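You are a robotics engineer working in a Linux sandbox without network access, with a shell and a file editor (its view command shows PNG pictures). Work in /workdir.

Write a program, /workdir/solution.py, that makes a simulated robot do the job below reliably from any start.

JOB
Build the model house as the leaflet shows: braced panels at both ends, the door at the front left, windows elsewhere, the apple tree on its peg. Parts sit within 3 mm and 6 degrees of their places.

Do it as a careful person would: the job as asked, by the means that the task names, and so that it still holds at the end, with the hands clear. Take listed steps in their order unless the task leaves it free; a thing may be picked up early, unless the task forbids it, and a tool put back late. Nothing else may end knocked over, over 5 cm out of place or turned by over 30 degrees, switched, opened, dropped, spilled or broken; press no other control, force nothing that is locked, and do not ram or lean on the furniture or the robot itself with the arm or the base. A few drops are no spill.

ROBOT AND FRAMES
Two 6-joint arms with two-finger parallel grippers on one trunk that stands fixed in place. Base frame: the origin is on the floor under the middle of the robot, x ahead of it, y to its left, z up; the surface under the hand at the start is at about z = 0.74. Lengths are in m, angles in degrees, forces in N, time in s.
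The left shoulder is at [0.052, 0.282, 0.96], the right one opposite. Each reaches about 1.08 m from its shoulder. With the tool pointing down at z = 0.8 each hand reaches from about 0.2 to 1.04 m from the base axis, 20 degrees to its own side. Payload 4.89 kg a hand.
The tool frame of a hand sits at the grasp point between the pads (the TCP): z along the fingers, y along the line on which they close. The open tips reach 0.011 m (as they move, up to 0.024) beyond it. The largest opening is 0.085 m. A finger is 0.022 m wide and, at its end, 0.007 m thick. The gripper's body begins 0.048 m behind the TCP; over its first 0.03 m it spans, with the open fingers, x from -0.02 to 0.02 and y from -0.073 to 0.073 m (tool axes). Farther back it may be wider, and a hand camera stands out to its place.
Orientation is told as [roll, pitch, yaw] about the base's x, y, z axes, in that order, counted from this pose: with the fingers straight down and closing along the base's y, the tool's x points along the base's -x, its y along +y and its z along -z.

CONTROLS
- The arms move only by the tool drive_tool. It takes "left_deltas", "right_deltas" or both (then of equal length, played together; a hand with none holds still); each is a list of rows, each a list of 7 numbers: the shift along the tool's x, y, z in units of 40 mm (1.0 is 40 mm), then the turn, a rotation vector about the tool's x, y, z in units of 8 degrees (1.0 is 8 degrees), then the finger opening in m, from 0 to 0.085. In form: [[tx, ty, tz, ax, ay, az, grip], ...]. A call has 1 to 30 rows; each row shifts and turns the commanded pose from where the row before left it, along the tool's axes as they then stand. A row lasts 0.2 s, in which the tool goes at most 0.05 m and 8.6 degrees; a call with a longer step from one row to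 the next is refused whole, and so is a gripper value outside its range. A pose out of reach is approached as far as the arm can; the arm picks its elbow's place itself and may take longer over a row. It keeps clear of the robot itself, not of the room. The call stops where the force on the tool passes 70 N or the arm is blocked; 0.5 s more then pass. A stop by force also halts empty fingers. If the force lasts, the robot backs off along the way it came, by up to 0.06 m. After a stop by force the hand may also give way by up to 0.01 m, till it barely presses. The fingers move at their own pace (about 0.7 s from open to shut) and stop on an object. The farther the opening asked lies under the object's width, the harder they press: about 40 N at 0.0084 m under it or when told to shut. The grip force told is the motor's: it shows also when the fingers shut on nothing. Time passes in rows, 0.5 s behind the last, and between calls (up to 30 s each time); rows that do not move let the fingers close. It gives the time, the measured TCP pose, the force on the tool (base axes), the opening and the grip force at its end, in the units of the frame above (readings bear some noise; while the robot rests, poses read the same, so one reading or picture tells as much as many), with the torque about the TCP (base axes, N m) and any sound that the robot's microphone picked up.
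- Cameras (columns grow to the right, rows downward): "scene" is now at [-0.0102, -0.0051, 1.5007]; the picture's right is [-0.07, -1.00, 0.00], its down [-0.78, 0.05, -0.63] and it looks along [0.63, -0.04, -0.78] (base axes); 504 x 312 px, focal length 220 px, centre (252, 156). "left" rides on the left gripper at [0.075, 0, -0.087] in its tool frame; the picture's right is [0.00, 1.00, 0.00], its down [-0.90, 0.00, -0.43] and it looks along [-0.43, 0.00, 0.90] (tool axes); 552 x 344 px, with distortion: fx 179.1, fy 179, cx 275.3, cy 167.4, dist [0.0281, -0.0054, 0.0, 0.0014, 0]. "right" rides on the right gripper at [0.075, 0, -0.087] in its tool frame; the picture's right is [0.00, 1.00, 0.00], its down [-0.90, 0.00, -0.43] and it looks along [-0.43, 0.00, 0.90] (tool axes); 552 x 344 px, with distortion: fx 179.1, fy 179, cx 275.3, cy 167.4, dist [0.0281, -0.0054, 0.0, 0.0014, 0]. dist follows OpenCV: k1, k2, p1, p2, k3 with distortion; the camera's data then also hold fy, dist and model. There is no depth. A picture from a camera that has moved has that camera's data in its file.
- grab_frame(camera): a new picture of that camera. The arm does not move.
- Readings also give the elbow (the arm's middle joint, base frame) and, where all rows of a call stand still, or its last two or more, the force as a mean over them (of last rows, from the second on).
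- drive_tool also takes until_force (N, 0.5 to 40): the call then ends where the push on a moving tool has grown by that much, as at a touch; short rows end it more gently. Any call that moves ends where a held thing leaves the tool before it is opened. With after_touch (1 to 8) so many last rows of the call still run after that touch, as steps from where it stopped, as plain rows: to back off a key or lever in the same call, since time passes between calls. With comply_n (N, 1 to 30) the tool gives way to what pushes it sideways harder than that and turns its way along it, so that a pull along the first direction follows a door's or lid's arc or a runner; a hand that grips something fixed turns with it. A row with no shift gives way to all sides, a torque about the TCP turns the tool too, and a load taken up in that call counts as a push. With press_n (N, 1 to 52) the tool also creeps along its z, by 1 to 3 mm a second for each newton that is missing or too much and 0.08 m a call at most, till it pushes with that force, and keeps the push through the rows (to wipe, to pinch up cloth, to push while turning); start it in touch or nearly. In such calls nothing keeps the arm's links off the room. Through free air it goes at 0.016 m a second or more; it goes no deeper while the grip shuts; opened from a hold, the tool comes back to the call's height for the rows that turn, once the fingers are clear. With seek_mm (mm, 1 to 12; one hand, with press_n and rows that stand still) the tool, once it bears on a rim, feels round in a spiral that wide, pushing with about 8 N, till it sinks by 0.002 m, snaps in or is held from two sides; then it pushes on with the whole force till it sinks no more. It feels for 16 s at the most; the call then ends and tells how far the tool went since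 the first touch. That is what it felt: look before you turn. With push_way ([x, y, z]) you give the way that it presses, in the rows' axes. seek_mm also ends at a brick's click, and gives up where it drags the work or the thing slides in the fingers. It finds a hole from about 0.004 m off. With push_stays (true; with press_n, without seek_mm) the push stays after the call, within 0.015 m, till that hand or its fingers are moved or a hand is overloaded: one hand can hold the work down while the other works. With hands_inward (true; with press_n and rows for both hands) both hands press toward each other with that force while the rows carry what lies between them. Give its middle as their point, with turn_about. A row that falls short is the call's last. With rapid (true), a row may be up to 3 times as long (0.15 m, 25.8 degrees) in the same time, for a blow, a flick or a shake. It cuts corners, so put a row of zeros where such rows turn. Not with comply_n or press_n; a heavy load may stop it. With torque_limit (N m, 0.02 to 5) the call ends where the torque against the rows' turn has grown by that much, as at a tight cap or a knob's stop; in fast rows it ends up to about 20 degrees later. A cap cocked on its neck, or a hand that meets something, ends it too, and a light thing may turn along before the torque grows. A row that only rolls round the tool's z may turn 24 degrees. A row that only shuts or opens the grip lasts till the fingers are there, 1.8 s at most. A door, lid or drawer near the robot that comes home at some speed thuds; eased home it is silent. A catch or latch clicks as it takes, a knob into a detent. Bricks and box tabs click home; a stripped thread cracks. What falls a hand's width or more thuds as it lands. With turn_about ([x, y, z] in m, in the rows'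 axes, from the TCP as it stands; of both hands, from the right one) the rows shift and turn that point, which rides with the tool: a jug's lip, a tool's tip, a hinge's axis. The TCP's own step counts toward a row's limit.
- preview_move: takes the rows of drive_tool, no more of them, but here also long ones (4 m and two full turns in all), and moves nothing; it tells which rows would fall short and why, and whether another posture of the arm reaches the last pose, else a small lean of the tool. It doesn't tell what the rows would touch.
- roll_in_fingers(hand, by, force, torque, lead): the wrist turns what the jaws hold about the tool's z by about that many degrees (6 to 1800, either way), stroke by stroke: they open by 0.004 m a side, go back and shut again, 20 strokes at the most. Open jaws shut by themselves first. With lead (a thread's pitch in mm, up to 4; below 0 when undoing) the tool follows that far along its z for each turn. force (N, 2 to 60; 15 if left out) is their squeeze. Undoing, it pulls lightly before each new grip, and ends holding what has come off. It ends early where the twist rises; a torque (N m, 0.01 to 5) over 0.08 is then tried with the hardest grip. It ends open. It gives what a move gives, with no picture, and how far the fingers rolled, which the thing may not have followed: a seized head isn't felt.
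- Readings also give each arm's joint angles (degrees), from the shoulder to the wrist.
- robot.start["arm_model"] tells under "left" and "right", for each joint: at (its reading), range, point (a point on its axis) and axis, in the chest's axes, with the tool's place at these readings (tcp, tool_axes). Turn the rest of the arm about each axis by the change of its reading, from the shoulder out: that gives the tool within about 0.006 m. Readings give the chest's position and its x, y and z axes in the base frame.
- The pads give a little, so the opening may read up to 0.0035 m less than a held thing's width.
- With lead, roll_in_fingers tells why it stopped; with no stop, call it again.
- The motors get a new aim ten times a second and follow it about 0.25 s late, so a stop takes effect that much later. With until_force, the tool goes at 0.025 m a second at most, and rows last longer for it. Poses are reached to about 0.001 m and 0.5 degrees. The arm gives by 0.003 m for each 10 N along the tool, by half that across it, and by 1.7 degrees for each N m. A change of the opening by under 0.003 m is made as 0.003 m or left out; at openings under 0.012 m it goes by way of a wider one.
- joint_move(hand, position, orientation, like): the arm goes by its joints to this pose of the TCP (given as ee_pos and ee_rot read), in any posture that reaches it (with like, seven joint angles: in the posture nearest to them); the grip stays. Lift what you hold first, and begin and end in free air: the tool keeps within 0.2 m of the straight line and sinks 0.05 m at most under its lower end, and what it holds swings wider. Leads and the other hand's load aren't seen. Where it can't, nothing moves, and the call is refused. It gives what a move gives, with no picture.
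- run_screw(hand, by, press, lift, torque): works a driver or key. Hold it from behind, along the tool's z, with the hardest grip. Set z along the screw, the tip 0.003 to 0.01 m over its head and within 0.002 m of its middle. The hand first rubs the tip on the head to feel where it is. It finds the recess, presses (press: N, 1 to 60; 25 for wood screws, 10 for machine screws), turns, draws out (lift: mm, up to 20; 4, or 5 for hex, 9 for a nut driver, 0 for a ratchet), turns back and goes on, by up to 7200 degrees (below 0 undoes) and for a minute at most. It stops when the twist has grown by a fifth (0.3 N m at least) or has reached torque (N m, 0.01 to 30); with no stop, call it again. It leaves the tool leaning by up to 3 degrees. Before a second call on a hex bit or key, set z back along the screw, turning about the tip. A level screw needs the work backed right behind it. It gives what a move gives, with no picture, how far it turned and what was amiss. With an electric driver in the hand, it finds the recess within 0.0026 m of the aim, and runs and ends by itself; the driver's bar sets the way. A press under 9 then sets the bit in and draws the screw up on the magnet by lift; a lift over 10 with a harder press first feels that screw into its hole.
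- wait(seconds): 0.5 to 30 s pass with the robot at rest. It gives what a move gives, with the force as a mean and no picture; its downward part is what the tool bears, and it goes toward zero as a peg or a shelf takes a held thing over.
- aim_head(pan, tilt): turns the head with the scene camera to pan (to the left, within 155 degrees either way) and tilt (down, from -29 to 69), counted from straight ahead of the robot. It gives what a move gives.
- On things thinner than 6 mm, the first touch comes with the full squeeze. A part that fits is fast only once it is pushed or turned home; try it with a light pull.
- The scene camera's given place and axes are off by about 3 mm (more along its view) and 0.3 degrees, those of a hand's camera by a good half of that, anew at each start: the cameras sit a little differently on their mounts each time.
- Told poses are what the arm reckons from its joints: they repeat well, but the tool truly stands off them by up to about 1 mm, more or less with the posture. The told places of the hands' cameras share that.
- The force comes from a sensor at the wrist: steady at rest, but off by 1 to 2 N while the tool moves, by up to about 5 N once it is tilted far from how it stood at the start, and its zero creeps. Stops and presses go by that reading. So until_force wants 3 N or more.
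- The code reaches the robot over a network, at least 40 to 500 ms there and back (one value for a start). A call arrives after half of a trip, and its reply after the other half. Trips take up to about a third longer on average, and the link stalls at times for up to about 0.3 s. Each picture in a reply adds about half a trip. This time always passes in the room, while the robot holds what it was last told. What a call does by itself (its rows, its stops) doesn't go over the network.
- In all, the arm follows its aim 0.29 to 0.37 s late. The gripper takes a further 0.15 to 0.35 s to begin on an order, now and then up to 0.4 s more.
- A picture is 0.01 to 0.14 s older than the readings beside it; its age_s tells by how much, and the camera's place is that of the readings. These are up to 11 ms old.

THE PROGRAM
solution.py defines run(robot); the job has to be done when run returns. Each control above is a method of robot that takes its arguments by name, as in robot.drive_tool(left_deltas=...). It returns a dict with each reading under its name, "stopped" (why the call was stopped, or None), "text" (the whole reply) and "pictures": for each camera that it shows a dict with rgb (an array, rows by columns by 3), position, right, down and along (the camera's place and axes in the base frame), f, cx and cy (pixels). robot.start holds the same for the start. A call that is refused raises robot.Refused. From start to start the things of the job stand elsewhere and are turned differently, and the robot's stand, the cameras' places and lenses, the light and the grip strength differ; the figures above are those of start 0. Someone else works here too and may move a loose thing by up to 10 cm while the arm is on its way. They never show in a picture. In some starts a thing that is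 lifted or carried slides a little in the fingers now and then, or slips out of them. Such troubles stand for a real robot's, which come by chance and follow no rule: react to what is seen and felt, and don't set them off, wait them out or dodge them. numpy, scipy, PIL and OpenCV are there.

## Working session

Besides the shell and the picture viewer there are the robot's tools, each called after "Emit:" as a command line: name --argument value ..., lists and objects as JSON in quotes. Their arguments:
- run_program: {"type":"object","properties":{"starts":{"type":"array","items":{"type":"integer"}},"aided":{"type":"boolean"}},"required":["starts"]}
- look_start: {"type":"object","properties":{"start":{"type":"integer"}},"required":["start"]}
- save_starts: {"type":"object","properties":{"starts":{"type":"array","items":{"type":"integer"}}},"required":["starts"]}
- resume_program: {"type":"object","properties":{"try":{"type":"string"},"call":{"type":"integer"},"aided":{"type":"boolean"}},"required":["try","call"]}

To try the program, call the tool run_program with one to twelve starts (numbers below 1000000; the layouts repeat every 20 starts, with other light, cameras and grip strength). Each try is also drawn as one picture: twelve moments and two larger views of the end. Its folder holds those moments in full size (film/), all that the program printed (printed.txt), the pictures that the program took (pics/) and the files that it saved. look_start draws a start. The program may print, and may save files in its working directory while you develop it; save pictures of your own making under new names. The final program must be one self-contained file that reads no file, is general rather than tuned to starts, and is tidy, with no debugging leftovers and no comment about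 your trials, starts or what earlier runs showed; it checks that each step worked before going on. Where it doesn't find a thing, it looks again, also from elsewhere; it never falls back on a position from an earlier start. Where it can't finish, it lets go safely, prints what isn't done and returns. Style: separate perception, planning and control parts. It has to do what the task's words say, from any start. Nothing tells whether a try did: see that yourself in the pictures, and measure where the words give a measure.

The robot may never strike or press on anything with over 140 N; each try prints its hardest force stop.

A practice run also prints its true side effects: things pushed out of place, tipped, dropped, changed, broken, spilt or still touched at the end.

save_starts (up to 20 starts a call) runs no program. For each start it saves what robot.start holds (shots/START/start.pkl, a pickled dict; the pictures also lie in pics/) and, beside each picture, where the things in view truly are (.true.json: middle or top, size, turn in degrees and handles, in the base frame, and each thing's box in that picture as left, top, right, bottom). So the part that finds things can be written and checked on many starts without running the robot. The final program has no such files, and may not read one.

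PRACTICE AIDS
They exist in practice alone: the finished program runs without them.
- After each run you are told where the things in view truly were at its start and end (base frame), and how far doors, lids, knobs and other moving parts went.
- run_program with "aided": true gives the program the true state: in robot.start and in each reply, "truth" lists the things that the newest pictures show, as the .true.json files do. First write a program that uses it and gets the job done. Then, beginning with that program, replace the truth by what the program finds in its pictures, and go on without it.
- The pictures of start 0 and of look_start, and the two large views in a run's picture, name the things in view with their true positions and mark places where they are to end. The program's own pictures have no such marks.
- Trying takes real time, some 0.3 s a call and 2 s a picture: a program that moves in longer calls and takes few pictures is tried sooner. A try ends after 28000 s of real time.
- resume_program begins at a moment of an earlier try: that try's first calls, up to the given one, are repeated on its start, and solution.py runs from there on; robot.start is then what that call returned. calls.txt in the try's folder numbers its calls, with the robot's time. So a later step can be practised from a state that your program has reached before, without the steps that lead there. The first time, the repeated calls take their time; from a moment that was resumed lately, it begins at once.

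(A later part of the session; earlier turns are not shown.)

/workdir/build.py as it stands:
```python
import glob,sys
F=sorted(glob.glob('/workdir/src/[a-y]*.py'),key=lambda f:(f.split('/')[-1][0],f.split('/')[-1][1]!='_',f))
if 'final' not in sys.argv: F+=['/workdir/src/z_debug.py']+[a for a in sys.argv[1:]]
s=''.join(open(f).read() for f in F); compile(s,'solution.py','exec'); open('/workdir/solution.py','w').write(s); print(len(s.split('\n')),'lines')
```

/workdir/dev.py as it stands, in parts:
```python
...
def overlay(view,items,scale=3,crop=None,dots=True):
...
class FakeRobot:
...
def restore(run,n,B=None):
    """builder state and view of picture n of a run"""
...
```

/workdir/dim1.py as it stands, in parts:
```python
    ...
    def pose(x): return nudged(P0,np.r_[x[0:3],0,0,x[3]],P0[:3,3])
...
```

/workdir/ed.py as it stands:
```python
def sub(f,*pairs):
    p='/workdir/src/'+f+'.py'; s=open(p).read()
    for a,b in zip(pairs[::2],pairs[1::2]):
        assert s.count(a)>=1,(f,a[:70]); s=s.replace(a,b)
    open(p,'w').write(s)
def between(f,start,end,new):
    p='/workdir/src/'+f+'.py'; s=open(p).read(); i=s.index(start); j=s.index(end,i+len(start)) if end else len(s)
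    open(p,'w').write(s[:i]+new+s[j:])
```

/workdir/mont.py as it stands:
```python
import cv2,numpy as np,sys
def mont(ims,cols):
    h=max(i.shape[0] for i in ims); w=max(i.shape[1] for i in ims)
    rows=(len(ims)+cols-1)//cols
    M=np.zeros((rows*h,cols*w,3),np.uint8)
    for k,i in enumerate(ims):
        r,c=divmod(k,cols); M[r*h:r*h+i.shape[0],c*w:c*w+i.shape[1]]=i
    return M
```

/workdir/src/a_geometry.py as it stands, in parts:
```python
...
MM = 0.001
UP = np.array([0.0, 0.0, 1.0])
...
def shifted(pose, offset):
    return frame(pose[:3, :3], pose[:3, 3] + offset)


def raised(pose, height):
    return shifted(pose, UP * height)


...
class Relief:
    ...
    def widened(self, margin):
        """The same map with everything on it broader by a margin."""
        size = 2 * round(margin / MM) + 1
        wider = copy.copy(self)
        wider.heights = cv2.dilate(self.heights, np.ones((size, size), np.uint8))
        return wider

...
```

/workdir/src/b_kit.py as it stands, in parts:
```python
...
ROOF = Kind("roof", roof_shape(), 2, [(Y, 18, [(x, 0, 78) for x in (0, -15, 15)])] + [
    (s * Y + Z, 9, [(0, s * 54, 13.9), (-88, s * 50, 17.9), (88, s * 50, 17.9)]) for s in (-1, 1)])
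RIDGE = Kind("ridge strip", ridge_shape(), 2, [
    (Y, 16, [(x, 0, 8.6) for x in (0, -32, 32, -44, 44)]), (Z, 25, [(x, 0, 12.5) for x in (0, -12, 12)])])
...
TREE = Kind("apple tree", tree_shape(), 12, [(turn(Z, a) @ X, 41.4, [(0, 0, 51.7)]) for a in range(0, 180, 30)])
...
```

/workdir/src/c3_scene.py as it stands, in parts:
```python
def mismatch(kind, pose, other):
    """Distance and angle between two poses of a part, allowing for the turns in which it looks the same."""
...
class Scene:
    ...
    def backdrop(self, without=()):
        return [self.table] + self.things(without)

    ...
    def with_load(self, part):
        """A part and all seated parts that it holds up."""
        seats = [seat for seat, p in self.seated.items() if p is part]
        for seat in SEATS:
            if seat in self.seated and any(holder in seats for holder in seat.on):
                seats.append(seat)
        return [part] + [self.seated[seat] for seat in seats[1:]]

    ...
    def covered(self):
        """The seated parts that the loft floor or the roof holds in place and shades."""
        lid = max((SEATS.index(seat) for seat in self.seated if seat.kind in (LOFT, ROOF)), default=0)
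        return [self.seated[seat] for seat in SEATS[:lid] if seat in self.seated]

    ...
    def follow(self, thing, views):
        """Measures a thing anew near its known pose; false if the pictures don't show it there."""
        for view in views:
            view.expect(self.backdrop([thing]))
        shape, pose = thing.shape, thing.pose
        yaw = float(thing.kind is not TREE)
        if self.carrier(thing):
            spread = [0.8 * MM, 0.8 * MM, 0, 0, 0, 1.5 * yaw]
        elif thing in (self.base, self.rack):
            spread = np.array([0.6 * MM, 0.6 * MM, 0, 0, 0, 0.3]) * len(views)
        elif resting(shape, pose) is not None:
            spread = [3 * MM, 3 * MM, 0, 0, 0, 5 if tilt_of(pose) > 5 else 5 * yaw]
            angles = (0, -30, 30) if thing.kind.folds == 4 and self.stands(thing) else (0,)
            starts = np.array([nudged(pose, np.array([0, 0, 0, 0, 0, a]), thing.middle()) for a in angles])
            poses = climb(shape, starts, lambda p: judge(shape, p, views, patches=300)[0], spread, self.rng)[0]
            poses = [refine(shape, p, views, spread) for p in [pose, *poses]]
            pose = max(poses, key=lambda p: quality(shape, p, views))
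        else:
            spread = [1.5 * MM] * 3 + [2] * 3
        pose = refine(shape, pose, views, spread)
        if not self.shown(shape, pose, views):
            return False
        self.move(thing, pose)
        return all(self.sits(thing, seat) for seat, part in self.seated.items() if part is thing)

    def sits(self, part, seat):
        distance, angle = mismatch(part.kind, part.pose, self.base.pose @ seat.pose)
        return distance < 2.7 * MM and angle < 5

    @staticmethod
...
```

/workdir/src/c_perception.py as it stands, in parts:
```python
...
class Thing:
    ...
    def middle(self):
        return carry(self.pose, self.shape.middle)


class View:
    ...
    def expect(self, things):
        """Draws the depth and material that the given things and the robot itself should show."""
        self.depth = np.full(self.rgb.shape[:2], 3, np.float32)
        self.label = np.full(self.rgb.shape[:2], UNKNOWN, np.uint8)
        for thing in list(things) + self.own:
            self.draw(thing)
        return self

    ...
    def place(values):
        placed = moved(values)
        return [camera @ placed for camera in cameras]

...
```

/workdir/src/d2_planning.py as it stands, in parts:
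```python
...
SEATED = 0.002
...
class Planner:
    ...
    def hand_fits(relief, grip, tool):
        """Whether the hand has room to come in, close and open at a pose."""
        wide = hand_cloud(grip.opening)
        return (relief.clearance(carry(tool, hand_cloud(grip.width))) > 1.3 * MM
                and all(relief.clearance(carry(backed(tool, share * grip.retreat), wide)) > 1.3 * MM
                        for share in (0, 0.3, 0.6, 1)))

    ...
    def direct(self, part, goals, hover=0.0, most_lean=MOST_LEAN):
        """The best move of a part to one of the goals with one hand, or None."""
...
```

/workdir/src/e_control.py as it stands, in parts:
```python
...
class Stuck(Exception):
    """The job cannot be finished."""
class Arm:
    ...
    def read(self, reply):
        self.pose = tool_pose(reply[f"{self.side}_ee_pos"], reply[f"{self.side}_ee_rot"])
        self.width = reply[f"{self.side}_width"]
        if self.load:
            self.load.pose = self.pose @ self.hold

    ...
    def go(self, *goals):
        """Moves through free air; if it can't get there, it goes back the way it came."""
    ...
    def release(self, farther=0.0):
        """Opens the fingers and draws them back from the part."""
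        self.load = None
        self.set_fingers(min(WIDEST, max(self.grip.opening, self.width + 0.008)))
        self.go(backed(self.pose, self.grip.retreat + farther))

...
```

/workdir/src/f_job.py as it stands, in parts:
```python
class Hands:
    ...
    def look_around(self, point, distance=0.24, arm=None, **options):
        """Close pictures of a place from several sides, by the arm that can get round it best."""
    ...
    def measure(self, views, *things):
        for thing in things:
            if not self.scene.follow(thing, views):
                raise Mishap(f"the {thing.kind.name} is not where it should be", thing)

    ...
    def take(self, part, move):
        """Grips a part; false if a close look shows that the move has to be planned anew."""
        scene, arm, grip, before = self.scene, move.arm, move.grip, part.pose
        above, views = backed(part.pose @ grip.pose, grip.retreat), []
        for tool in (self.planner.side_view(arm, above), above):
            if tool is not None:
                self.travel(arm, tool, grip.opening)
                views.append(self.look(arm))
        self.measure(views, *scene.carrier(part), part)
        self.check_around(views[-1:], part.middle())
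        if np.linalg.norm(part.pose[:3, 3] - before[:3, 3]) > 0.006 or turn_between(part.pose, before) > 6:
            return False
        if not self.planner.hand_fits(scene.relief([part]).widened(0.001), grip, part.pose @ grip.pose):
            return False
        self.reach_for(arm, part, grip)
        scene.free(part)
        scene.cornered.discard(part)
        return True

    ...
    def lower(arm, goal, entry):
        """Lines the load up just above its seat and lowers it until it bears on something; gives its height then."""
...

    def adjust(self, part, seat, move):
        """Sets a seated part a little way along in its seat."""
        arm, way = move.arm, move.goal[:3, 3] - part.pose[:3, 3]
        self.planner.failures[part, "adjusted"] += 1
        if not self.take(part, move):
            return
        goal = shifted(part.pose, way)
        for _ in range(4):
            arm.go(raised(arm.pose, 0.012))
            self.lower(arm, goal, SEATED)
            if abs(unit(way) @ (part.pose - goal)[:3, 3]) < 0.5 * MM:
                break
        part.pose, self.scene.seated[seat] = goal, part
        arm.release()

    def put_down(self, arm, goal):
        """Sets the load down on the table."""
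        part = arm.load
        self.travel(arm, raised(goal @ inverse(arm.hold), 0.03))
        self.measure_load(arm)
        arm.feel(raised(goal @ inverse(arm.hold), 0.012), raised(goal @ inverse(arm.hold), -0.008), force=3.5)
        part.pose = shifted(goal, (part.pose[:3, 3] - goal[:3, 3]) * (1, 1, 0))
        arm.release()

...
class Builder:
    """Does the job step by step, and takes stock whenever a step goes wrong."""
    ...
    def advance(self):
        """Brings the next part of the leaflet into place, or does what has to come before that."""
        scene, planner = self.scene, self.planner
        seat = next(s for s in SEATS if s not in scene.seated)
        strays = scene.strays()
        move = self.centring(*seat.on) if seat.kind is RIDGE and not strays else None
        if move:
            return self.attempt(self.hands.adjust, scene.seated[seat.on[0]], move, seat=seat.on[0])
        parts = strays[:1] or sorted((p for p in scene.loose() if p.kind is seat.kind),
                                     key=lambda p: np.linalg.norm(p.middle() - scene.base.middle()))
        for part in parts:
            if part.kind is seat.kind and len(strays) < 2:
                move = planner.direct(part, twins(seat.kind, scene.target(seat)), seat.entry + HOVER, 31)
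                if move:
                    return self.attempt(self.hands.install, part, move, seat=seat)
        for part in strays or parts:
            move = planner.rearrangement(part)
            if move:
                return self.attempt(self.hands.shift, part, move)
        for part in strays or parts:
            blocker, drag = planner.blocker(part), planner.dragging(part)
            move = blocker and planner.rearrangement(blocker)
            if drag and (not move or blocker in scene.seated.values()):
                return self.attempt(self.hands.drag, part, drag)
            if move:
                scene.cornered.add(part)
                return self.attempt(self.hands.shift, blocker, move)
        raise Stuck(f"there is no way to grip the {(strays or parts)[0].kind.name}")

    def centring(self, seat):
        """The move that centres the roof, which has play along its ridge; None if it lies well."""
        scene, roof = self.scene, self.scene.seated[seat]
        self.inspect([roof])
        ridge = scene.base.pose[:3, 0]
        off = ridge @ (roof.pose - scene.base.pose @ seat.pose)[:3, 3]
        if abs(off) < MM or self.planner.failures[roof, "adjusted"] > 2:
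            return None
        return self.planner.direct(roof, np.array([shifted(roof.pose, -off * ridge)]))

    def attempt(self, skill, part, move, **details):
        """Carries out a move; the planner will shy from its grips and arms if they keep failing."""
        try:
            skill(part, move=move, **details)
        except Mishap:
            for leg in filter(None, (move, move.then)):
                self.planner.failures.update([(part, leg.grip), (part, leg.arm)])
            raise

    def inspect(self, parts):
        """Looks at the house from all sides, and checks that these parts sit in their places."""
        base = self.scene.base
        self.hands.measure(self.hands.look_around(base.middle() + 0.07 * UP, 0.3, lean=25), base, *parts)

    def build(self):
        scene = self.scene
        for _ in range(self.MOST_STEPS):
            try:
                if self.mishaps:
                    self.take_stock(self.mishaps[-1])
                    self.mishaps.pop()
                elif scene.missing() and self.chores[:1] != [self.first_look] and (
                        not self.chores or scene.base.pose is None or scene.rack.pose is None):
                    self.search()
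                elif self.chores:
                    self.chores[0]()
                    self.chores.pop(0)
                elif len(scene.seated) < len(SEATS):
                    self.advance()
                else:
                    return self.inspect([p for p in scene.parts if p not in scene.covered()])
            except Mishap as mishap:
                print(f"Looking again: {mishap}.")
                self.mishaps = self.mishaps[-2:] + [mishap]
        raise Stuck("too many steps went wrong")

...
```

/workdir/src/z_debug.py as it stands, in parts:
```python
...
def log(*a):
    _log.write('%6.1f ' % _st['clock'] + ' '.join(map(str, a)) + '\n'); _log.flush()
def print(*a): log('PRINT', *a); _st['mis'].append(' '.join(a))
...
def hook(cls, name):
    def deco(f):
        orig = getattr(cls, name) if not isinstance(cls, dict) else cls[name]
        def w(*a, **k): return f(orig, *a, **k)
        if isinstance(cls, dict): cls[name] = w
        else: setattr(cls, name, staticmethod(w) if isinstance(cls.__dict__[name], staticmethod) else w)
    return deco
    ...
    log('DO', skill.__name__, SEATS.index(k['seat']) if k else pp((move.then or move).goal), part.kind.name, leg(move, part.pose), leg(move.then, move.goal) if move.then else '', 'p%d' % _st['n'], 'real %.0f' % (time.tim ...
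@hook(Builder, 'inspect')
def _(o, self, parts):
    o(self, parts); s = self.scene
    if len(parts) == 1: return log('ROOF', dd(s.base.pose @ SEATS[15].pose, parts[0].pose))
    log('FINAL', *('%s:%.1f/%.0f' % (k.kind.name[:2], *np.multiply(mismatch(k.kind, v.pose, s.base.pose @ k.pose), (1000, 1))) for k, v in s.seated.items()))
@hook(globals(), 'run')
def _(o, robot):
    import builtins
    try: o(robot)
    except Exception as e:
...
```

View /workdir/v/a.png

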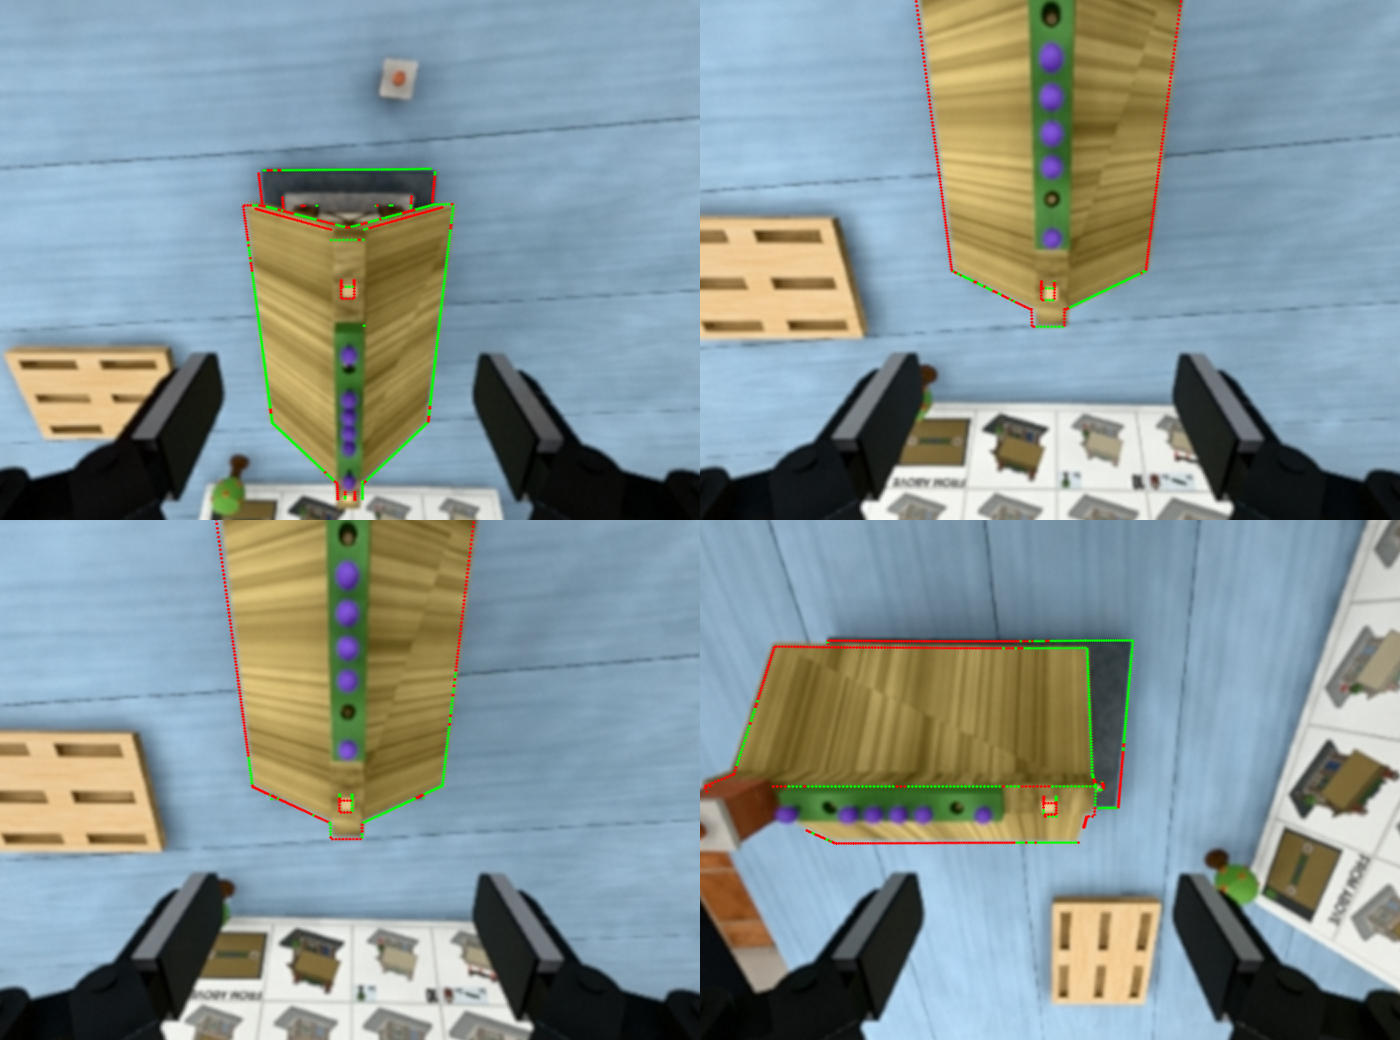

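```bash
cd /workdir; cat src/d2_planning.py
```

```text
WIDEST = 0.085
FLYING_HEIGHT = TABLE_Z + 0.105
HOVER = 0.018
SEATED = 0.002
MOST_LEAN = 61.0
SPHERE = 0.063 * unit(np.array([p for p in itertools.product((-1, 0, 1), (-1, 0, 1), (-1, 0)) if any(p)]))


def hand_at(opening):
    return hand_shape(round(float(np.clip(opening, 0, WIDEST)), 3))


def hand_cloud(opening):
    return np.vstack([hand_at(opening).cloud, CAMERA_HOUSING.cloud])


EMPTY_HAND = np.vstack([hand_cloud(opening) for opening in (0, 0.03, 0.06, WIDEST)])


def spine(joints):
    """Points along the links between some joints."""
    return np.linspace(joints[:-1], joints[1:], 5).reshape(-1, 3)


def arm_cloud(joints):
    """Points on the underside of the forearm and the wrist."""
    return (spine(joints[2:])[:, None] + SPHERE).reshape(-1, 3)


def backed(tool, way):
    """The pose drawn back along the fingers."""
    return shifted(tool, -way * tool[:3, 2])


class Grip:
    """A way to hold a part: the tool's pose in the part's frame, and the width between the pads.

    contact is the middle of the patch where the pads bear, in the tool's frame.
    """

    PAD = np.array([(x, 0, z) for x in np.arange(-10, 11, 2.5) for z in -np.arange(1, 34, 2.5)]) * MM

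    def __init__(self, shape, pose, width=0.0, contact=(0, 0, 0), cost=0.0):
        self.shape, self.pose, self.width, self.contact, self.cost = shape, pose, width, contact, cost
        self.opening = min(width + 0.012, WIDEST)

    def retreat(self):
        """How far the hand has to draw back for its fingers to be well clear of the part."""
        points = carry(inverse(self.pose), self.shape.cloud)
        near = points[np.abs(points[:, 0]) < 0.014, 2]
        return finger_tip(self.width) * MM - near.min() + 0.018

    def fits(self):
        """Whether nothing but the pads touches the part, also on the way in."""
        poses = [self.pose, backed(self.pose, 0.5 * self.retreat)]
        return (all(self.shape.gap(carry(p, hand_cloud(self.opening))).min() > MM for p in poses)
                and self.shape.gap(carry(self.pose, hand_cloud(self.width + 0.002))).min() > 0.3 * MM)


@functools.cache
def grips_of(kind):
    """All grips of a kind in which both pads bear on it; small contact and long leverage cost more."""
    shape, grips = kind.shape, []
    for way, width, aims in kind.jaws:
        first = -Z if abs(way[2]) < 0.1 else X
        tip = finger_tip(width) * MM
        pad = Grip.PAD + tip * Z
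        for angle, sign in itertools.product(range(0, 360, 15), (1, -1)):
            fingers = turn(way, angle) @ first
            rotation = np.column_stack([np.cross(sign * way, fingers), sign * way, fingers])
            places = [aim + (bite * MM - tip) * fingers for aim in aims for bite in (3, 6, 10, 16)]
            poses = frames([rotation] * len(places), places)
            bearing = np.all([shape.gap(carry(poses, pad + side * (width / 2 - 1.6 * MM) * Y)) < 0
                              for side in (-1, 1)], axis=0)
            for index, (pose, cells) in enumerate(zip(poses, bearing)):
                if cells.sum() >= 2:
                    contact = pad[cells].mean(0)
                    lever = (carry(inverse(pose), shape.balance) - contact)[[0, 2]]
                    cost = 3 / np.sqrt(cells.sum()) + np.linalg.norm(lever * (25, 4)) + 0.1 * (index // 4)
                    grips.append(Grip(shape, pose, width, contact, cost))
    return grips


class Move:
    """A planned move of a part: which arm holds it how, where it is to go, and the move that takes over there."""

    def __init__(self, arm, grip, goal, then=None):
        self.arm, self.grip, self.goal, self.then = arm, grip, goal, then


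@functools.cache
def hands_agree(one, two):
    """Whether two hands can have these grips on one part, and each come and go while the other holds."""
    for still, moving in ((one, two), (two, one)):
        body = Shape(hand_at(still.width).solids + CAMERA_HOUSING.solids)
        for way in (0, 0.015, 0.04):
            points = carry(inverse(still.pose) @ backed(moving.pose, way), hand_cloud(moving.opening))
            if body.gap(points).min() < 0.007:
                return False
    return True


class Planner:
    """Finds grips, places and paths that keep the hands clear of everything in the scene."""

    def __init__(self, scene, arms):
        self.scene, self.arms = scene, arms
        self.parked = {arm.sign: spine(arm.linkage.posture(arm.home)[1]) for arm in arms}
        self.failures = collections.Counter()

    @staticmethod
    def hand_fits(relief, grip, tool):
        """Whether the hand has room to come in, close and open at a pose."""
        wide = hand_cloud(grip.opening)
        return (relief.clearance(carry(tool, hand_cloud(grip.width))) > 1.3 * MM
                and all(relief.clearance(carry(backed(tool, share * grip.retreat), wide)) > 1.3 * MM
                        for share in (0, 0.3, 0.6, 1)))

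    def reaches(self, arm, relief, tools):
        """The last joint's angle if the arm can take all of these poses while the other is parked, else None."""
        postures = [arm.linkage.posture(tool) for tool in tools]
        if any(p is None or abs(p[0]) > 168 or relief.clearance(arm_cloud(p[1])) < 0.005
               or cdist(spine(p[1]), self.parked[-arm.sign]).min() < 0.21 for p in postures):
            return None
        return postures[0][0]

    def works(self, arm, relief, grip, pose, hover=0.0):
        """The last joint's angle if an arm can take or leave a part at a pose, else None."""
        tool = pose @ grip.pose
        lift = max(0.06, hover + 0.02)
        return self.reaches(arm, relief, [tool, backed(tool, grip.retreat), raised(tool, lift)])

    def takes(self, part, relief, most_lean=MOST_LEAN):
        """The grips with which a part can be taken where it lies, best first, with their costs."""
        grips = grips_of(part.kind)
        leans = lean_of(part.pose @ np.array([g.pose for g in grips]))
        costs = np.array([g.cost + 0.15 * self.failures[part, g] ** 2 for g in grips]) + leans / 60
        for i in np.argsort(costs, kind="stable"):
            if leans[i] <= most_lean and self.hand_fits(relief, grips[i], part.pose @ grips[i].pose) and grips[i].fits:
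                yield grips[i], costs[i]

    def leaves(self, arm, relief, grip, goals, hover, most_lean=MOST_LEAN):
        """The goals at which an arm can leave a part: each with its lean and the last joint's angle."""
        tools = goals @ grip.pose
        for goal, tool, lean in zip(goals, tools, lean_of(tools)):
            roll = self.works(arm, relief, grip, goal, hover) if lean <= most_lean else None
            if roll is not None and self.hand_fits(relief, grip, tool):
                yield goal, lean, roll

    def direct(self, part, goals, hover=0.0, most_lean=MOST_LEAN):
        """The best move of a part to one of the goals with one hand, or None."""
        relief = self.scene.relief([part]).widened(0.002)
        best, least = None, np.inf
        for grip, cost in self.takes(part, relief):
            if cost > least - 0.4:
                break
            for arm in self.arms:
                first = self.works(arm, relief, grip, part.pose)
                if first is None:
                    continue
                stretch = np.linalg.norm(part.middle() - arm.linkage.foot) + 0.1 * self.failures[part, arm]
                for goal, lean, roll in self.leaves(arm, relief, grip, goals, hover, most_lean):
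                    sight = np.linspace(goal[:3, 3], carry(goal @ grip.pose, CAMERA_AT), 30) + hover * UP
                    total = (cost + lean / 60 + abs(roll - first) / 250 + abs(roll) / 1000 + stretch
                             + np.linalg.norm(goal[:2, 3] - part.pose[:2, 3]) + 0.5 * (relief.clearance(sight) < -MM))
                    if total < least:
                        best, least = Move(arm, grip, goal), total
        return best

    def spots(self, part, count=3, near=None):
        """Free places on the table for a part: near a point, or else near the part and toward the base."""
        scene = self.scene
        grid = np.dstack(np.meshgrid(np.arange(0.2, 0.9, 0.01), np.arange(-0.7, 0.7, 0.01), TABLE_Z))
        taken = scene.relief([part]).widened(0.005).level(grid) > TABLE_Z + MM
        room = 0.01 * cv2.distanceTransform(np.uint8(~taken), cv2.DIST_L2, 5) - part.shape.radius
        edge = within(scene.table, grid) - part.shape.radius
        away = np.linalg.norm(grid - part.middle(), axis=2)
        costs = (0.7 * away + np.linalg.norm(grid - scene.base.middle(), axis=2) if near is None
                 else np.linalg.norm(grid - near, axis=2))
        costs += 8 * np.maximum(0.075 - room, 0) + 8 * np.maximum(0.09 - edge, 0)
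        costs[(room < 0.015) | (edge < 0.02) | (scene.stands(part) & (away < 0.1))] = np.inf
        spots = []
        while len(spots) < count and np.isfinite(costs.min()):
            spots.append(grid[np.unravel_index(costs.argmin(), costs.shape)])
            costs[np.linalg.norm(grid - spots[-1], axis=2) < 0.09] = np.inf
        return spots

    @staticmethod
    def lying_at(shape, rest, spots):
        """Poses of a shape in one of its rests, on the spots and turned all ways."""
        centred = shifted(rest, -carry(rest, shape.middle) * (1, 1, 0))
        return np.array([upright(*spot, yaw) @ centred for spot in spots for yaw in range(0, 360, 30)])

    def meeting(self, part, first, second, spots):
        """A pose in the air at which one move's hand can pass a part to the other's, or None."""
        right, left = (m.grip.pose[:3, 2] for m in sorted((first, second), key=lambda m: m.arm.sign))
        down, side = unit(right + left), unit(right - left)
        level = np.array([np.cross(side, -down), side, -down])
        relief = self.scene.relief([part]).widened(0.015)
        cloud = np.vstack([carry(m.grip.pose, hand_cloud(m.grip.opening)) for m in (first, second)]
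                          + [part.shape.cloud])
        for lift, spot, tilt, yaw in itertools.product((0.03, 0.08), spots, (0, -20, -40, 20), (0, 25, -25)):
            rotation = turn(Z, yaw) @ turn(Y, tilt) @ level
            pose = frame(rotation, spot - rotation @ part.shape.middle)
            pose = raised(pose, lift - relief.clearance(carry(pose, cloud)))
            if all(self.reaches(m.arm, relief, [backed(pose @ m.grip.pose, way) for way in (0, m.grip.retreat + 0.08)])
                   is not None for m in (first, second)):
                return pose
        return None

    def handover(self, part, goals):
        """The best move of a part to one of the goals in which one hand passes it to the other, or None."""
        relief = self.scene.relief([part]).widened(0.002)
        firsts = [(Move(arm, grip, None), cost + 0.1 * self.failures[part, arm])
                  for grip, cost in itertools.islice(self.takes(part, relief), 40)
                  for arm in self.arms if self.works(arm, relief, grip, part.pose) is not None]
        if not firsts:
            return None
        seconds = list(self.takes(Thing(part.shape, goals[0], part.kind), Relief([], TABLE_Z)))
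        pairs = [(one + two + 0.15 * self.failures[part, grip] ** 2, first, grip)
                 for first, one in firsts for grip, two in seconds
                 if -0.72 < first.grip.pose[:3, 2] @ grip.pose[:3, 2] < 0.1]
        spots = self.spots(part, near=np.array([0.5, 0, TABLE_Z]))
        for _, first, grip in sorted(pairs, key=lambda pair: pair[0])[:4000]:
            if hands_agree(first.grip, grip):
                arm = next(a for a in self.arms if a is not first.arm)
                ends = list(self.leaves(arm, relief, grip, goals, 0.0))
                second = ends and Move(arm, grip, min(ends, key=lambda end: abs(end[2]))[0])
                place = self.meeting(part, first, second, spots) if ends else None
                if place is not None:
                    return Move(first.arm, first.grip, place, second)
        return None

    def rearrangement(self, part):
        """A move that stands a part up in the open or, failing that, lays it there; or None."""
        shape, spots = part.shape, self.spots(part)
        if not spots:
            return None
        standing = self.lying_at(shape, shape.rests[0], spots)
        move = self.direct(part, standing) or self.handover(part, standing)
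        if move or self.scene.stands(part) or self.failures[part] > 3:
            return move
        self.failures[part] += 1
        spots = self.spots(part, near=np.array([0.55, np.clip(part.middle()[1], -0.3, 0.3), TABLE_Z]))
        for rest in sorted(shape.rests[1:], key=lambda r: -r[2, :3] @ part.pose[2, :3]) if spots else ():
            move = move or self.direct(part, self.lying_at(shape, rest, spots))
        return move

    def resting_place(self, arm):
        """Where an arm can set its load down, upright if its grip allows; or None."""
        part = arm.load
        relief, spots = self.scene.relief([part]).widened(0.002), self.spots(part)
        for rest in part.shape.rests if spots else ():
            ends = list(self.leaves(arm, relief, arm.grip, self.lying_at(part.shape, rest, spots), 0.0))
            if ends:
                return min(ends, key=lambda end: np.linalg.norm(end[0] - part.pose))[0]
        return None

    def blocker(self, part):
        """The part to take away first so that there is room to grip another one, or None."""
        scene = self.scene
        near = [p for p in scene.parts if p is not part and p.pose is not None
                and np.linalg.norm(p.middle() - part.middle()) < 0.1 + p.shape.radius]
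        grips = [g for g, _ in itertools.islice(self.takes(part, scene.relief([part, *near]).widened(0.002)), 60)]
        hindered = {grip: [] for grip in grips}
        for other in near:
            relief = Relief([other], TABLE_Z).widened(0.002)
            for grip in grips:
                if not self.hand_fits(relief, grip, part.pose @ grip.pose):
                    hindered[grip] += [p for p in scene.with_load(other) if p not in hindered[grip]]
        fewest = min(filter(None, hindered.values()), key=len, default=[])
        return max((p for p in fewest if len(scene.with_load(p)) == 1), key=lambda p: p.middle()[2], default=None)

    def dragging(self, part):
        """A move in which shut fingers bear on top of a part and draw it toward free room, or None."""
        relief, tried = self.scene.relief([part]).widened(0.002), self.failures[part, "dragged"]
        points, normals = carry(part.pose, part.shape.skin[0]), part.shape.skin[1] @ part.pose[:3, :3].T
        crest = Relief([part], TABLE_Z).widened(0.004).level(points)
        tops = points[(normals[:, 2] > 0.5) & (points[:, 2] > crest - 0.004)]
        tops = tops[np.argsort(np.linalg.norm(tops - carry(part.pose, part.shape.balance), axis=1))]
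        crowd = copy.copy(relief)
        crowd.heights = cv2.blur(cv2.blur(relief.heights, (81, 81)), (81, 81))
        ends = [part.middle() + 0.04 * turn(UP, angle) @ X for angle in range(0, 360, 30)]
        ends = sorted((end for end in ends if within(self.scene.table, end) > 0.05),
                      key=lambda end: crowd.level(end) + 0.05 * np.linalg.norm(end - (0.5, 0, TABLE_Z)))
        fingers = frame(position=-finger_tip(0) * MM * Z)
        turned = [(0, lean, yaw) for lean in (0, 20, -20, 35, -35) for yaw in range(0, 360, 30)]
        for end, angles, top in itertools.product(ends[tried // 2:][:4], turned, tops[::1 + len(tops) // 8]):
            tool, way = tool_pose(top, angles) @ fingers, end - part.middle()
            path = [raised(tool, 0.03), tool, shifted(tool, way / 2), shifted(tool, way)]
            if tried < 6 and all(relief.clearance(carry(pose, hand_cloud(0))) > 0.002 for pose in path):
                for arm in self.arms:
                    if self.reaches(arm, relief, path) is not None:
                        return Move(arm, Grip(part.shape, tool), shifted(part.pose, way))
        return None

    def airspace(self, without=(), more=()):
        """The relief that a hand keeps above in flight; a missing thing may lie on top of anything."""
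        relief = self.scene.relief(without, more).widened(0.012)
        size = 1.4 * max((thing.shape.radius for thing in self.scene.missing()), default=0)
        if size:
            piled = np.minimum(relief.widened(size / 3).heights + size, TABLE_Z + 0.25)
            relief.heights = np.maximum(relief.heights, piled)
        return relief

    def aloft(self, arm, relief, tool):
        """The pose raised until the empty hand is well clear; None if the arm can't take it."""
        tool = raised(tool, max(0, 0.022 - relief.clearance(carry(tool, EMPTY_HAND))))
        return None if self.reaches(arm, relief, [tool]) is None else tool

    def side_view(self, arm, tool):
        """A pose that is turned crosswise to another one, for a second look at what lies below it; or None."""
        relief = self.airspace()
        poses = [self.aloft(arm, relief, tool @ upright(yaw=angle)) for angle in (-80, 80)]
        roll = (arm.linkage.posture(tool) or [0])[0]
        poses = [pose for pose in poses if pose is not None and abs(arm.linkage.posture(pose)[0] - roll) < 120]
        return min(poses, key=lambda pose: turn_between(pose, arm.pose), default=None)

    def viewpoints(self, arm, point, distance, yaws=(45, 135, -135, -45), lean=12):
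        """Poses from which an arm's camera sees a point from several sides, above the fingers."""
        relief = self.airspace()
        x, y, _ = point - arm.linkage.foot
        sight = turn(Y, -12) @ Z
        for yaw in sorted(yaws):
            rotation = turn(UP, np.degrees(np.arctan2(y, x)) + yaw) @ turn(Y, -lean) @ TOOL_DOWN
            tool = self.aloft(arm, relief, frame(rotation, point - rotation @ (distance * sight + CAMERA_AT)))
            if tool is not None:
                yield tool

    def route(self, arm, goal, others=()):
        """The way to a pose: straight up, across above everything on the way, and straight down."""
        start, cloud, floor = arm.pose, EMPTY_HAND, FLYING_HEIGHT
        if arm.load:
            cloud, floor = np.vstack([hand_cloud(arm.width), carry(arm.hold, arm.load.shape.cloud)]), TABLE_Z + 0.035
        relief = self.airspace([arm.load], others)
        rolls = [(arm.linkage.posture(pose) or [0])[0] for pose in (start, goal)]
        first, last = (pose @ upright(yaw=roll) for pose, roll in zip((start, goal), rolls))
        across = np.linalg.norm(goal[:2, 3] - start[:2, 3])
        turning = turn_between(first, last) + abs(rolls[1] - rolls[0])
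        count = 1 + int(max(across / 0.018, turning / 4))
        poses = [blend(first, last, s) @ upright(yaw=-np.interp(s, (0, 1), rolls))
                 for s in np.linspace(0, 1, count + 1)]
        heights = []
        for pose in poses:
            points, posture = carry(pose, cloud), arm.linkage.posture(pose)
            clearances = [relief.clearance(points) - 0.022, points[:, 2].min() - floor]
            if posture:
                clearances.append(relief.clearance(arm_cloud(posture[1])) - 0.02)
            heights.append(pose[2, 3] - min(0, *clearances))
        steps = np.abs(np.arange(count + 1)[:, None] - np.arange(count + 1))
        heights = (np.array(heights) - 0.015 * np.maximum(steps - 1, 0)).max(1)
        flight = [raised(pose, height - pose[2, 3]) for pose, height in zip(poses, heights)]
        return [flight[0], *flight[:-1:2], flight[-1], flight[-1], goal]
```

```bash
cd /workdir; python - <<'E'
from ed import *
sub('c3_scene','''        return all(self.sits(thing, seat) for seat, part in self.seated.items() if part is thing)

    def sits(self, part, seat):
        distance, angle = mismatch(part.kind, part.pose, self.base.pose @ seat.pose)
        return distance < 2.7 * MM and angle < 5
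''','''        return all(self.sits(thing, seat, 4.5 * MM) for seat, part in self.seated.items() if part is thing)

    def sits(self, part, seat, tolerance=2.7 * MM):
        distance, angle = mismatch(part.kind, part.pose, self.base.pose @ seat.pose)
        return distance < tolerance and angle < 5

    def offset(self, part):
        """How far a seated part lies off its place."""
        seat = next(seat for seat, p in self.seated.items() if p is part)
        return (part.pose - self.base.pose @ seat.pose)[:3, 3]
''')
sub('d2_planning','''        """The best move of a part to one of the goals with one hand, or None."""
        relief = self.scene.relief([part]).widened(0.002)''','''        """The best move of a part to one of the goals with one hand, or None."""
        relief = self.scene.relief(self.scene.with_load(part)).widened(0.002)''')
sub('f_job','''        if not self.planner.hand_fits(scene.relief([part]).widened(0.001), grip, part.pose @ grip.pose):''',
'''        if not self.planner.hand_fits(scene.relief(scene.with_load(part)).widened(0.001), grip, part.pose @ grip.pose):''')
between('f_job','    def adjust(self','    def put_down','''    def adjust(self, part, seat, move):
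        """Sets a seated part a little way along in its seat, with all that it holds up."""
        arm, way, group = move.arm, move.goal[:3, 3] - part.pose[:3, 3], self.scene.with_load(part)
        self.planner.failures[part, "adjusted"] += 1
        if not self.take(part, move):
            return
        goals = [shifted(member.pose, way) for member in group]
        for _ in range(6):
            arm.go(raised(arm.pose, 0.012))
            self.lower(arm, goals[0], SEATED)
            if np.linalg.norm((part.pose - goals[0])[:2, 3]) < 0.55 * MM:
                break
        for member, goal in zip(group, goals):
            member.pose = goal
        self.scene.seated[seat] = part
        arm.release()

''')
sub('f_job','''        move = self.centring(*seat.on) if seat.kind is RIDGE and not strays else None
        if move:
            return self.attempt(self.hands.adjust, scene.seated[seat.on[0]], move, seat=seat.on[0])
''','''        if seat.kind in (RIDGE, TREE) and not strays and self.centre_roof():
            return None
''')
between('f_job','    def centring(self','    def attempt','''    def centre_roof(self):
        """Inspects the house and sets the roof right, which has play on the gables; false if it lies well."""
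        scene = self.scene
        self.inspect()
        seat, roof = next((seat, part) for seat, part in scene.seated.items() if seat.kind is ROOF)
        offsets = np.array([scene.offset(part) for part in scene.with_load(roof)])
        if (np.linalg.norm(offsets, axis=1).max() < 1.5 * MM or np.linalg.norm(offsets.mean(0)) < 0.9 * MM
                or self.planner.failures[roof, "adjusted"] > 4):
            return False
        move = self.planner.direct(roof, np.array([shifted(roof.pose, -offsets.mean(0))]))
        if move:
            self.attempt(self.hands.adjust, roof, move, seat=seat)
        return move is not None

''')
between('f_job','    def inspect(self','    def build','''    def inspect(self):
        """Looks at the house from all sides, and measures the seated parts that are in sight."""
        scene = self.scene
        views = self.hands.look_around(scene.base.middle() + 0.07 * UP, 0.3, lean=25)
        self.hands.measure(views, scene.base, *(p for p in scene.seated.values() if p not in scene.covered()))

    def sign_off(self):
        """Holds the latest measures against the tolerance."""
        for seat, part in self.scene.seated.items():
            if part not in self.scene.covered() and not self.scene.sits(part, seat):
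                raise Stuck(f"the {part.kind.name} sits too far off its place")

''')
sub('f_job','''                else:
                    return self.inspect([p for p in scene.parts if p not in scene.covered()])''','''                elif not self.centre_roof():
                    return self.sign_off()''')
between('z_debug',"@hook(Builder, 'inspect')","@hook(globals(), 'run')","""@hook(Builder, 'inspect')
def _(o, self):
    o(self); s = self.scene
    log('ROOF', *('%s:%s' % (v.kind.name[:2], np.round(s.offset(v) @ s.base.pose[:3, :2] * 1000, 1)) for v in s.seated.values() if v not in s.covered()))
@hook(Builder, 'sign_off')
def _(o, self):
    s = self.scene
    log('FINAL', *('%s:%.1f/%.0f' % (k.kind.name[:2], *np.multiply(mismatch(k.kind, v.pose, s.base.pose @ k.pose), (1000, 1))) for k, v in s.seated.items())); o(self)
""")
E
cat mkres.py; grep -n "close_on\|follow apple\|PRINT\|DO " runs/019_start31/log.txt | tail -12 | cut -c1-170; awk '$1>1015 && $1<1150' runs/019_start31/log.txt | cut -c1-170
```

```text
"""python mkres.py RUN PIC [code file]: dev build that goes on from picture PIC of a run; prints the call number"""
import sys,glob,pickle,base64,os
d=glob.glob(f'/workdir/runs/{sys.argv[1]}*')[0]; st=pickle.load(open(f'{d}/p{int(sys.argv[2]):03d}.pkl','rb'))['state']
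s0=pickle.load(open('/workdir/shots/%d/start.pkl'%(int(d.split('start')[1].split('_')[0])%20),'rb')); s0={k:v for k,v in s0.items() if k!='pictures'}
open('/workdir/v/res.py','w').write(f'''
import base64
_S0,_S=pickle.loads(base64.b64decode({base64.b64encode(pickle.dumps((s0,st)))!r}))
@hook(Builder,'__init__')
def _(o,B,robot):
    robot=Spy(robot); robot.start=_S0; _st['b']=B; o(B,robot._r if 0 else robot); s=B.scene; _st['calls']=_S['call']; _st['res']=True
    for t,q in zip([s.leaflet,s.base,s.rack]+s.parts,_S['poses']): t.pose=q
    s.table=Thing(Shape([box(*(2000*_S['table'][1][:2]),(-30,0),TABLE)]),_S['table'][0])
    s.seated={{SEATS[k]:s.parts[j] for k,j in _S['seated'].items()}}; s.racked={{k:s.parts[j] for k,j in _S['racked'].items()}}
    for a,(pose,w,m,h,l) in zip(B.hands.arms,_S['arms']): a.pose,a.width,a.mount,a.opening=pose,w,m,min(w,.085); assert l is None
    B.chores=[]; every=[s.leaflet,s.base,s.rack]+s.parts; B.mishaps=[Mishap(t,*[every[i] for i in I],place=p) for t,I,p in _S.get('mishaps',[])]
''')
os.system('python /workdir/build.py /workdir/v/res.py '+' '.join(sys.argv[3:])); print(os.path.basename(d),'call',st['call'])
225:1008.3 DO install 19 apple tree left g[ 0.  0. 71.] w41 lean 0>0  p133 real 908
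227:1030.3   follow apple tree True p136 d[-4.3 0.8 0.0|0.0 0.0 0.0] [1.01 1.75] e0.86 
228:1039.3 PRINT Looking again: the fingers did not close on the apple tree as planned.
231:1071.8   follow apple tree False p140 d[0.0 0.0 0.0|0.0 0.0 0.0] [-3.69  3.69] e0.01 
236:1105.7 DO shift (500.0 -270.0 740.0 y-150.0 t0.0) apple tree right g[  7. -12.  66.] w41 lean 38>45  p144 real 984
237:1123.6   follow apple tree True p146 d[0.0 0.1 0.5|-0.1 0.2 -0.0] [1.59 1.85] e0.61 
239:1142.3   follow apple tree True p148 d[-0.3 0.3 0.0|0.0 0.0 0.0] [0.82 0.93] e0.88 
240:1142.3 DO install 19 apple tree right g[-4.  2. 68.] w41 lean 15>15  p148 real 1012
242:1161.2   follow apple tree True p151 d[0.3 -0.9 0.0|0.0 0.0 0.0] [0.74 1.73] e0.87 
247:1179.9   follow apple tree True p153 d[0.4 -0.7 0.0|0.0 0.0 0.0] [0.31 0.83] e0.81 
253:1205.8   follow apple tree True p157 d[-0.5 0.1 0.0|0.0 0.0 0.0] [1.55 2.23] e0.75 
255:1205.8 PRINT The house is built.
1021.2   follow base True p134 d[-0.6 -0.5 0.0|0.0 0.0 -0.0] [0.45 0.49] e0.87 TRUE [-0.   0.1  0. ] y0 t0
1030.3   follow apple tree True p136 d[-4.3 0.8 0.0|0.0 0.0 0.0] [1.01 1.75] e0.86 
1039.3 PRINT Looking again: the fingers did not close on the apple tree as planned.
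1071.8   follow base True p140 d[-0.5 -1.0 0.0|0.0 0.0 0.1] [1.63 1.84] e0.83 TRUE [0.4 1.1 0. ] y0 t0
1071.8   follow rack True p140 d[0.2 0.1 0.0|0.0 0.0 0.1] [3.9  4.21] e0.92 
1071.8   follow apple tree False p140 d[0.0 0.0 0.0|0.0 0.0 0.0] [-3.69  3.69] e0.01 
1071.8 locate apple tree True p140 (645.9 -164.1 753.0 y3.5 t81.0) [3.36 3.83] e0.72  6s
1105.7 locate apple tree True p144 (645.6 -164.0 753.0 y-96.4 t81.5) [3.25 3.65] e0.77  7s
1105.7   follow base True p144 d[0.2 1.1 0.0|0.0 0.0 -0.1] [1.6 1.8] e0.81 TRUE [0.3 0.1 0. ] y0 t0
1105.7   follow rack True p144 d[-0.2 0.0 0.0|0.0 0.0 0.1] [4.82 5.04] e0.92 
1105.7 DO shift (500.0 -270.0 740.0 y-150.0 t0.0) apple tree right g[  7. -12.  66.] w41 lean 38>45  p144 real 984
1123.6   follow apple tree True p146 d[0.0 0.1 0.5|-0.1 0.2 -0.0] [1.59 1.85] e0.61 
1135.3   held p147 [-0.64 -0.02  1.86] [-0.14 -2.33  0.  ] w0.0420 [0.8  0.89] e0.74 
1142.3   follow apple tree True p148 d[-0.3 0.3 0.0|0.0 0.0 0.0] [0.82 0.93] e0.88 
1142.3 DO install 19 apple tree right g[-4.  2. 68.] w41 lean 15>15  p148 real 1012
```

```bash
cd /workdir; awk '{print}' runs/019_start31/calls.txt | grep -n "10[234][0-9]\.\?[0-9]* s" | cut -c1-220 | head -20; head -3 runs/019_start31/calls.txt | cut -c1-200; grep -h "held.*w0.04" runs/01[0-9]*/log.txt | awk '{for(i=1;i<=NF;i++) if($i~/^w0/) printf "%s ",$i}'; cat > t_31.py <<'E'
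exec(open('/workdir/dev.py').read())
B=Builder(FakeRobot(11)); s=B.scene
ims=[]
for n in (135,136,137,138):
    v=restore('019_start31',n,B); t=s.parts[-1]; v.expect(s.backdrop([t]))
    print(n,t.pose[:3,3]*1000,v.state['arms'][v.arm][0][:3,3]*1000,[ (x['centre'],x.get('tilt')) for x in v.state['truth'] if 'tree' in x['name']])
    ims.append(overlay(v,[(t.shape,t.pose)],3,crop=170 if n<137 else 170))
cv2.imwrite('v/a.png',np.vstack([np.hstack(ims[:2]),np.hstack(ims[2:])]))
E
python t_31.py
```

```text
424:424 1021.2 s drive_tool
425:425 1021.6 s grab_frame
426:426 1025.9 s drive_tool
427:427 1026.2 s grab_frame
428:428 1030.3 s drive_tool
429:429 1030.6 s grab_frame
430:430 1032.2 s drive_tool
431:431 1034.5 s drive_tool
432:432 1036.5 s drive_tool
433:433 1038.2 s drive_tool
434:434 1039.3 s drive_tool
435:435 1045.9 s drive_tool
1 5.4 s drive_tool
2 8.2 s drive_tool
3 8.5 s grab_frame
w0.0416 w0.0414 w0.0416 w0.0412 w0.0412 w0.0412 w0.0412 w0.0412 w0.0412 w0.0412 w0.0412 w0.0412 w0.0412 w0.0412 w0.0412 w0.0412 w0.0412 w0.0412 w0.0416 w0.0416 w0.0416 w0.0416 w0.0416 w0.0416 w0.0415 w0.0415 w0.0405 w0.0416 w0.0417 w0.0417 w0.0420 w0.0416 w0.0416 w0.0416 w0.0420 w0.0412 w0.0416 w0.0414 w0.0416 w0.0417 w0.0418 w0.0420 w0.0415 w0.0416 w0.0410 135 [748.02 -88.26 740.  ] [748.1 -87.1 858.5] []
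136 [748.02 -88.26 740.  ] [747.8 -88.6 853.6] []
137 [752.02 -86.52 740.  ] [758.7 -69.4 953.1] []
138 [752.02 -86.52 740.  ] [734.4 -80.7 953.2] []
```

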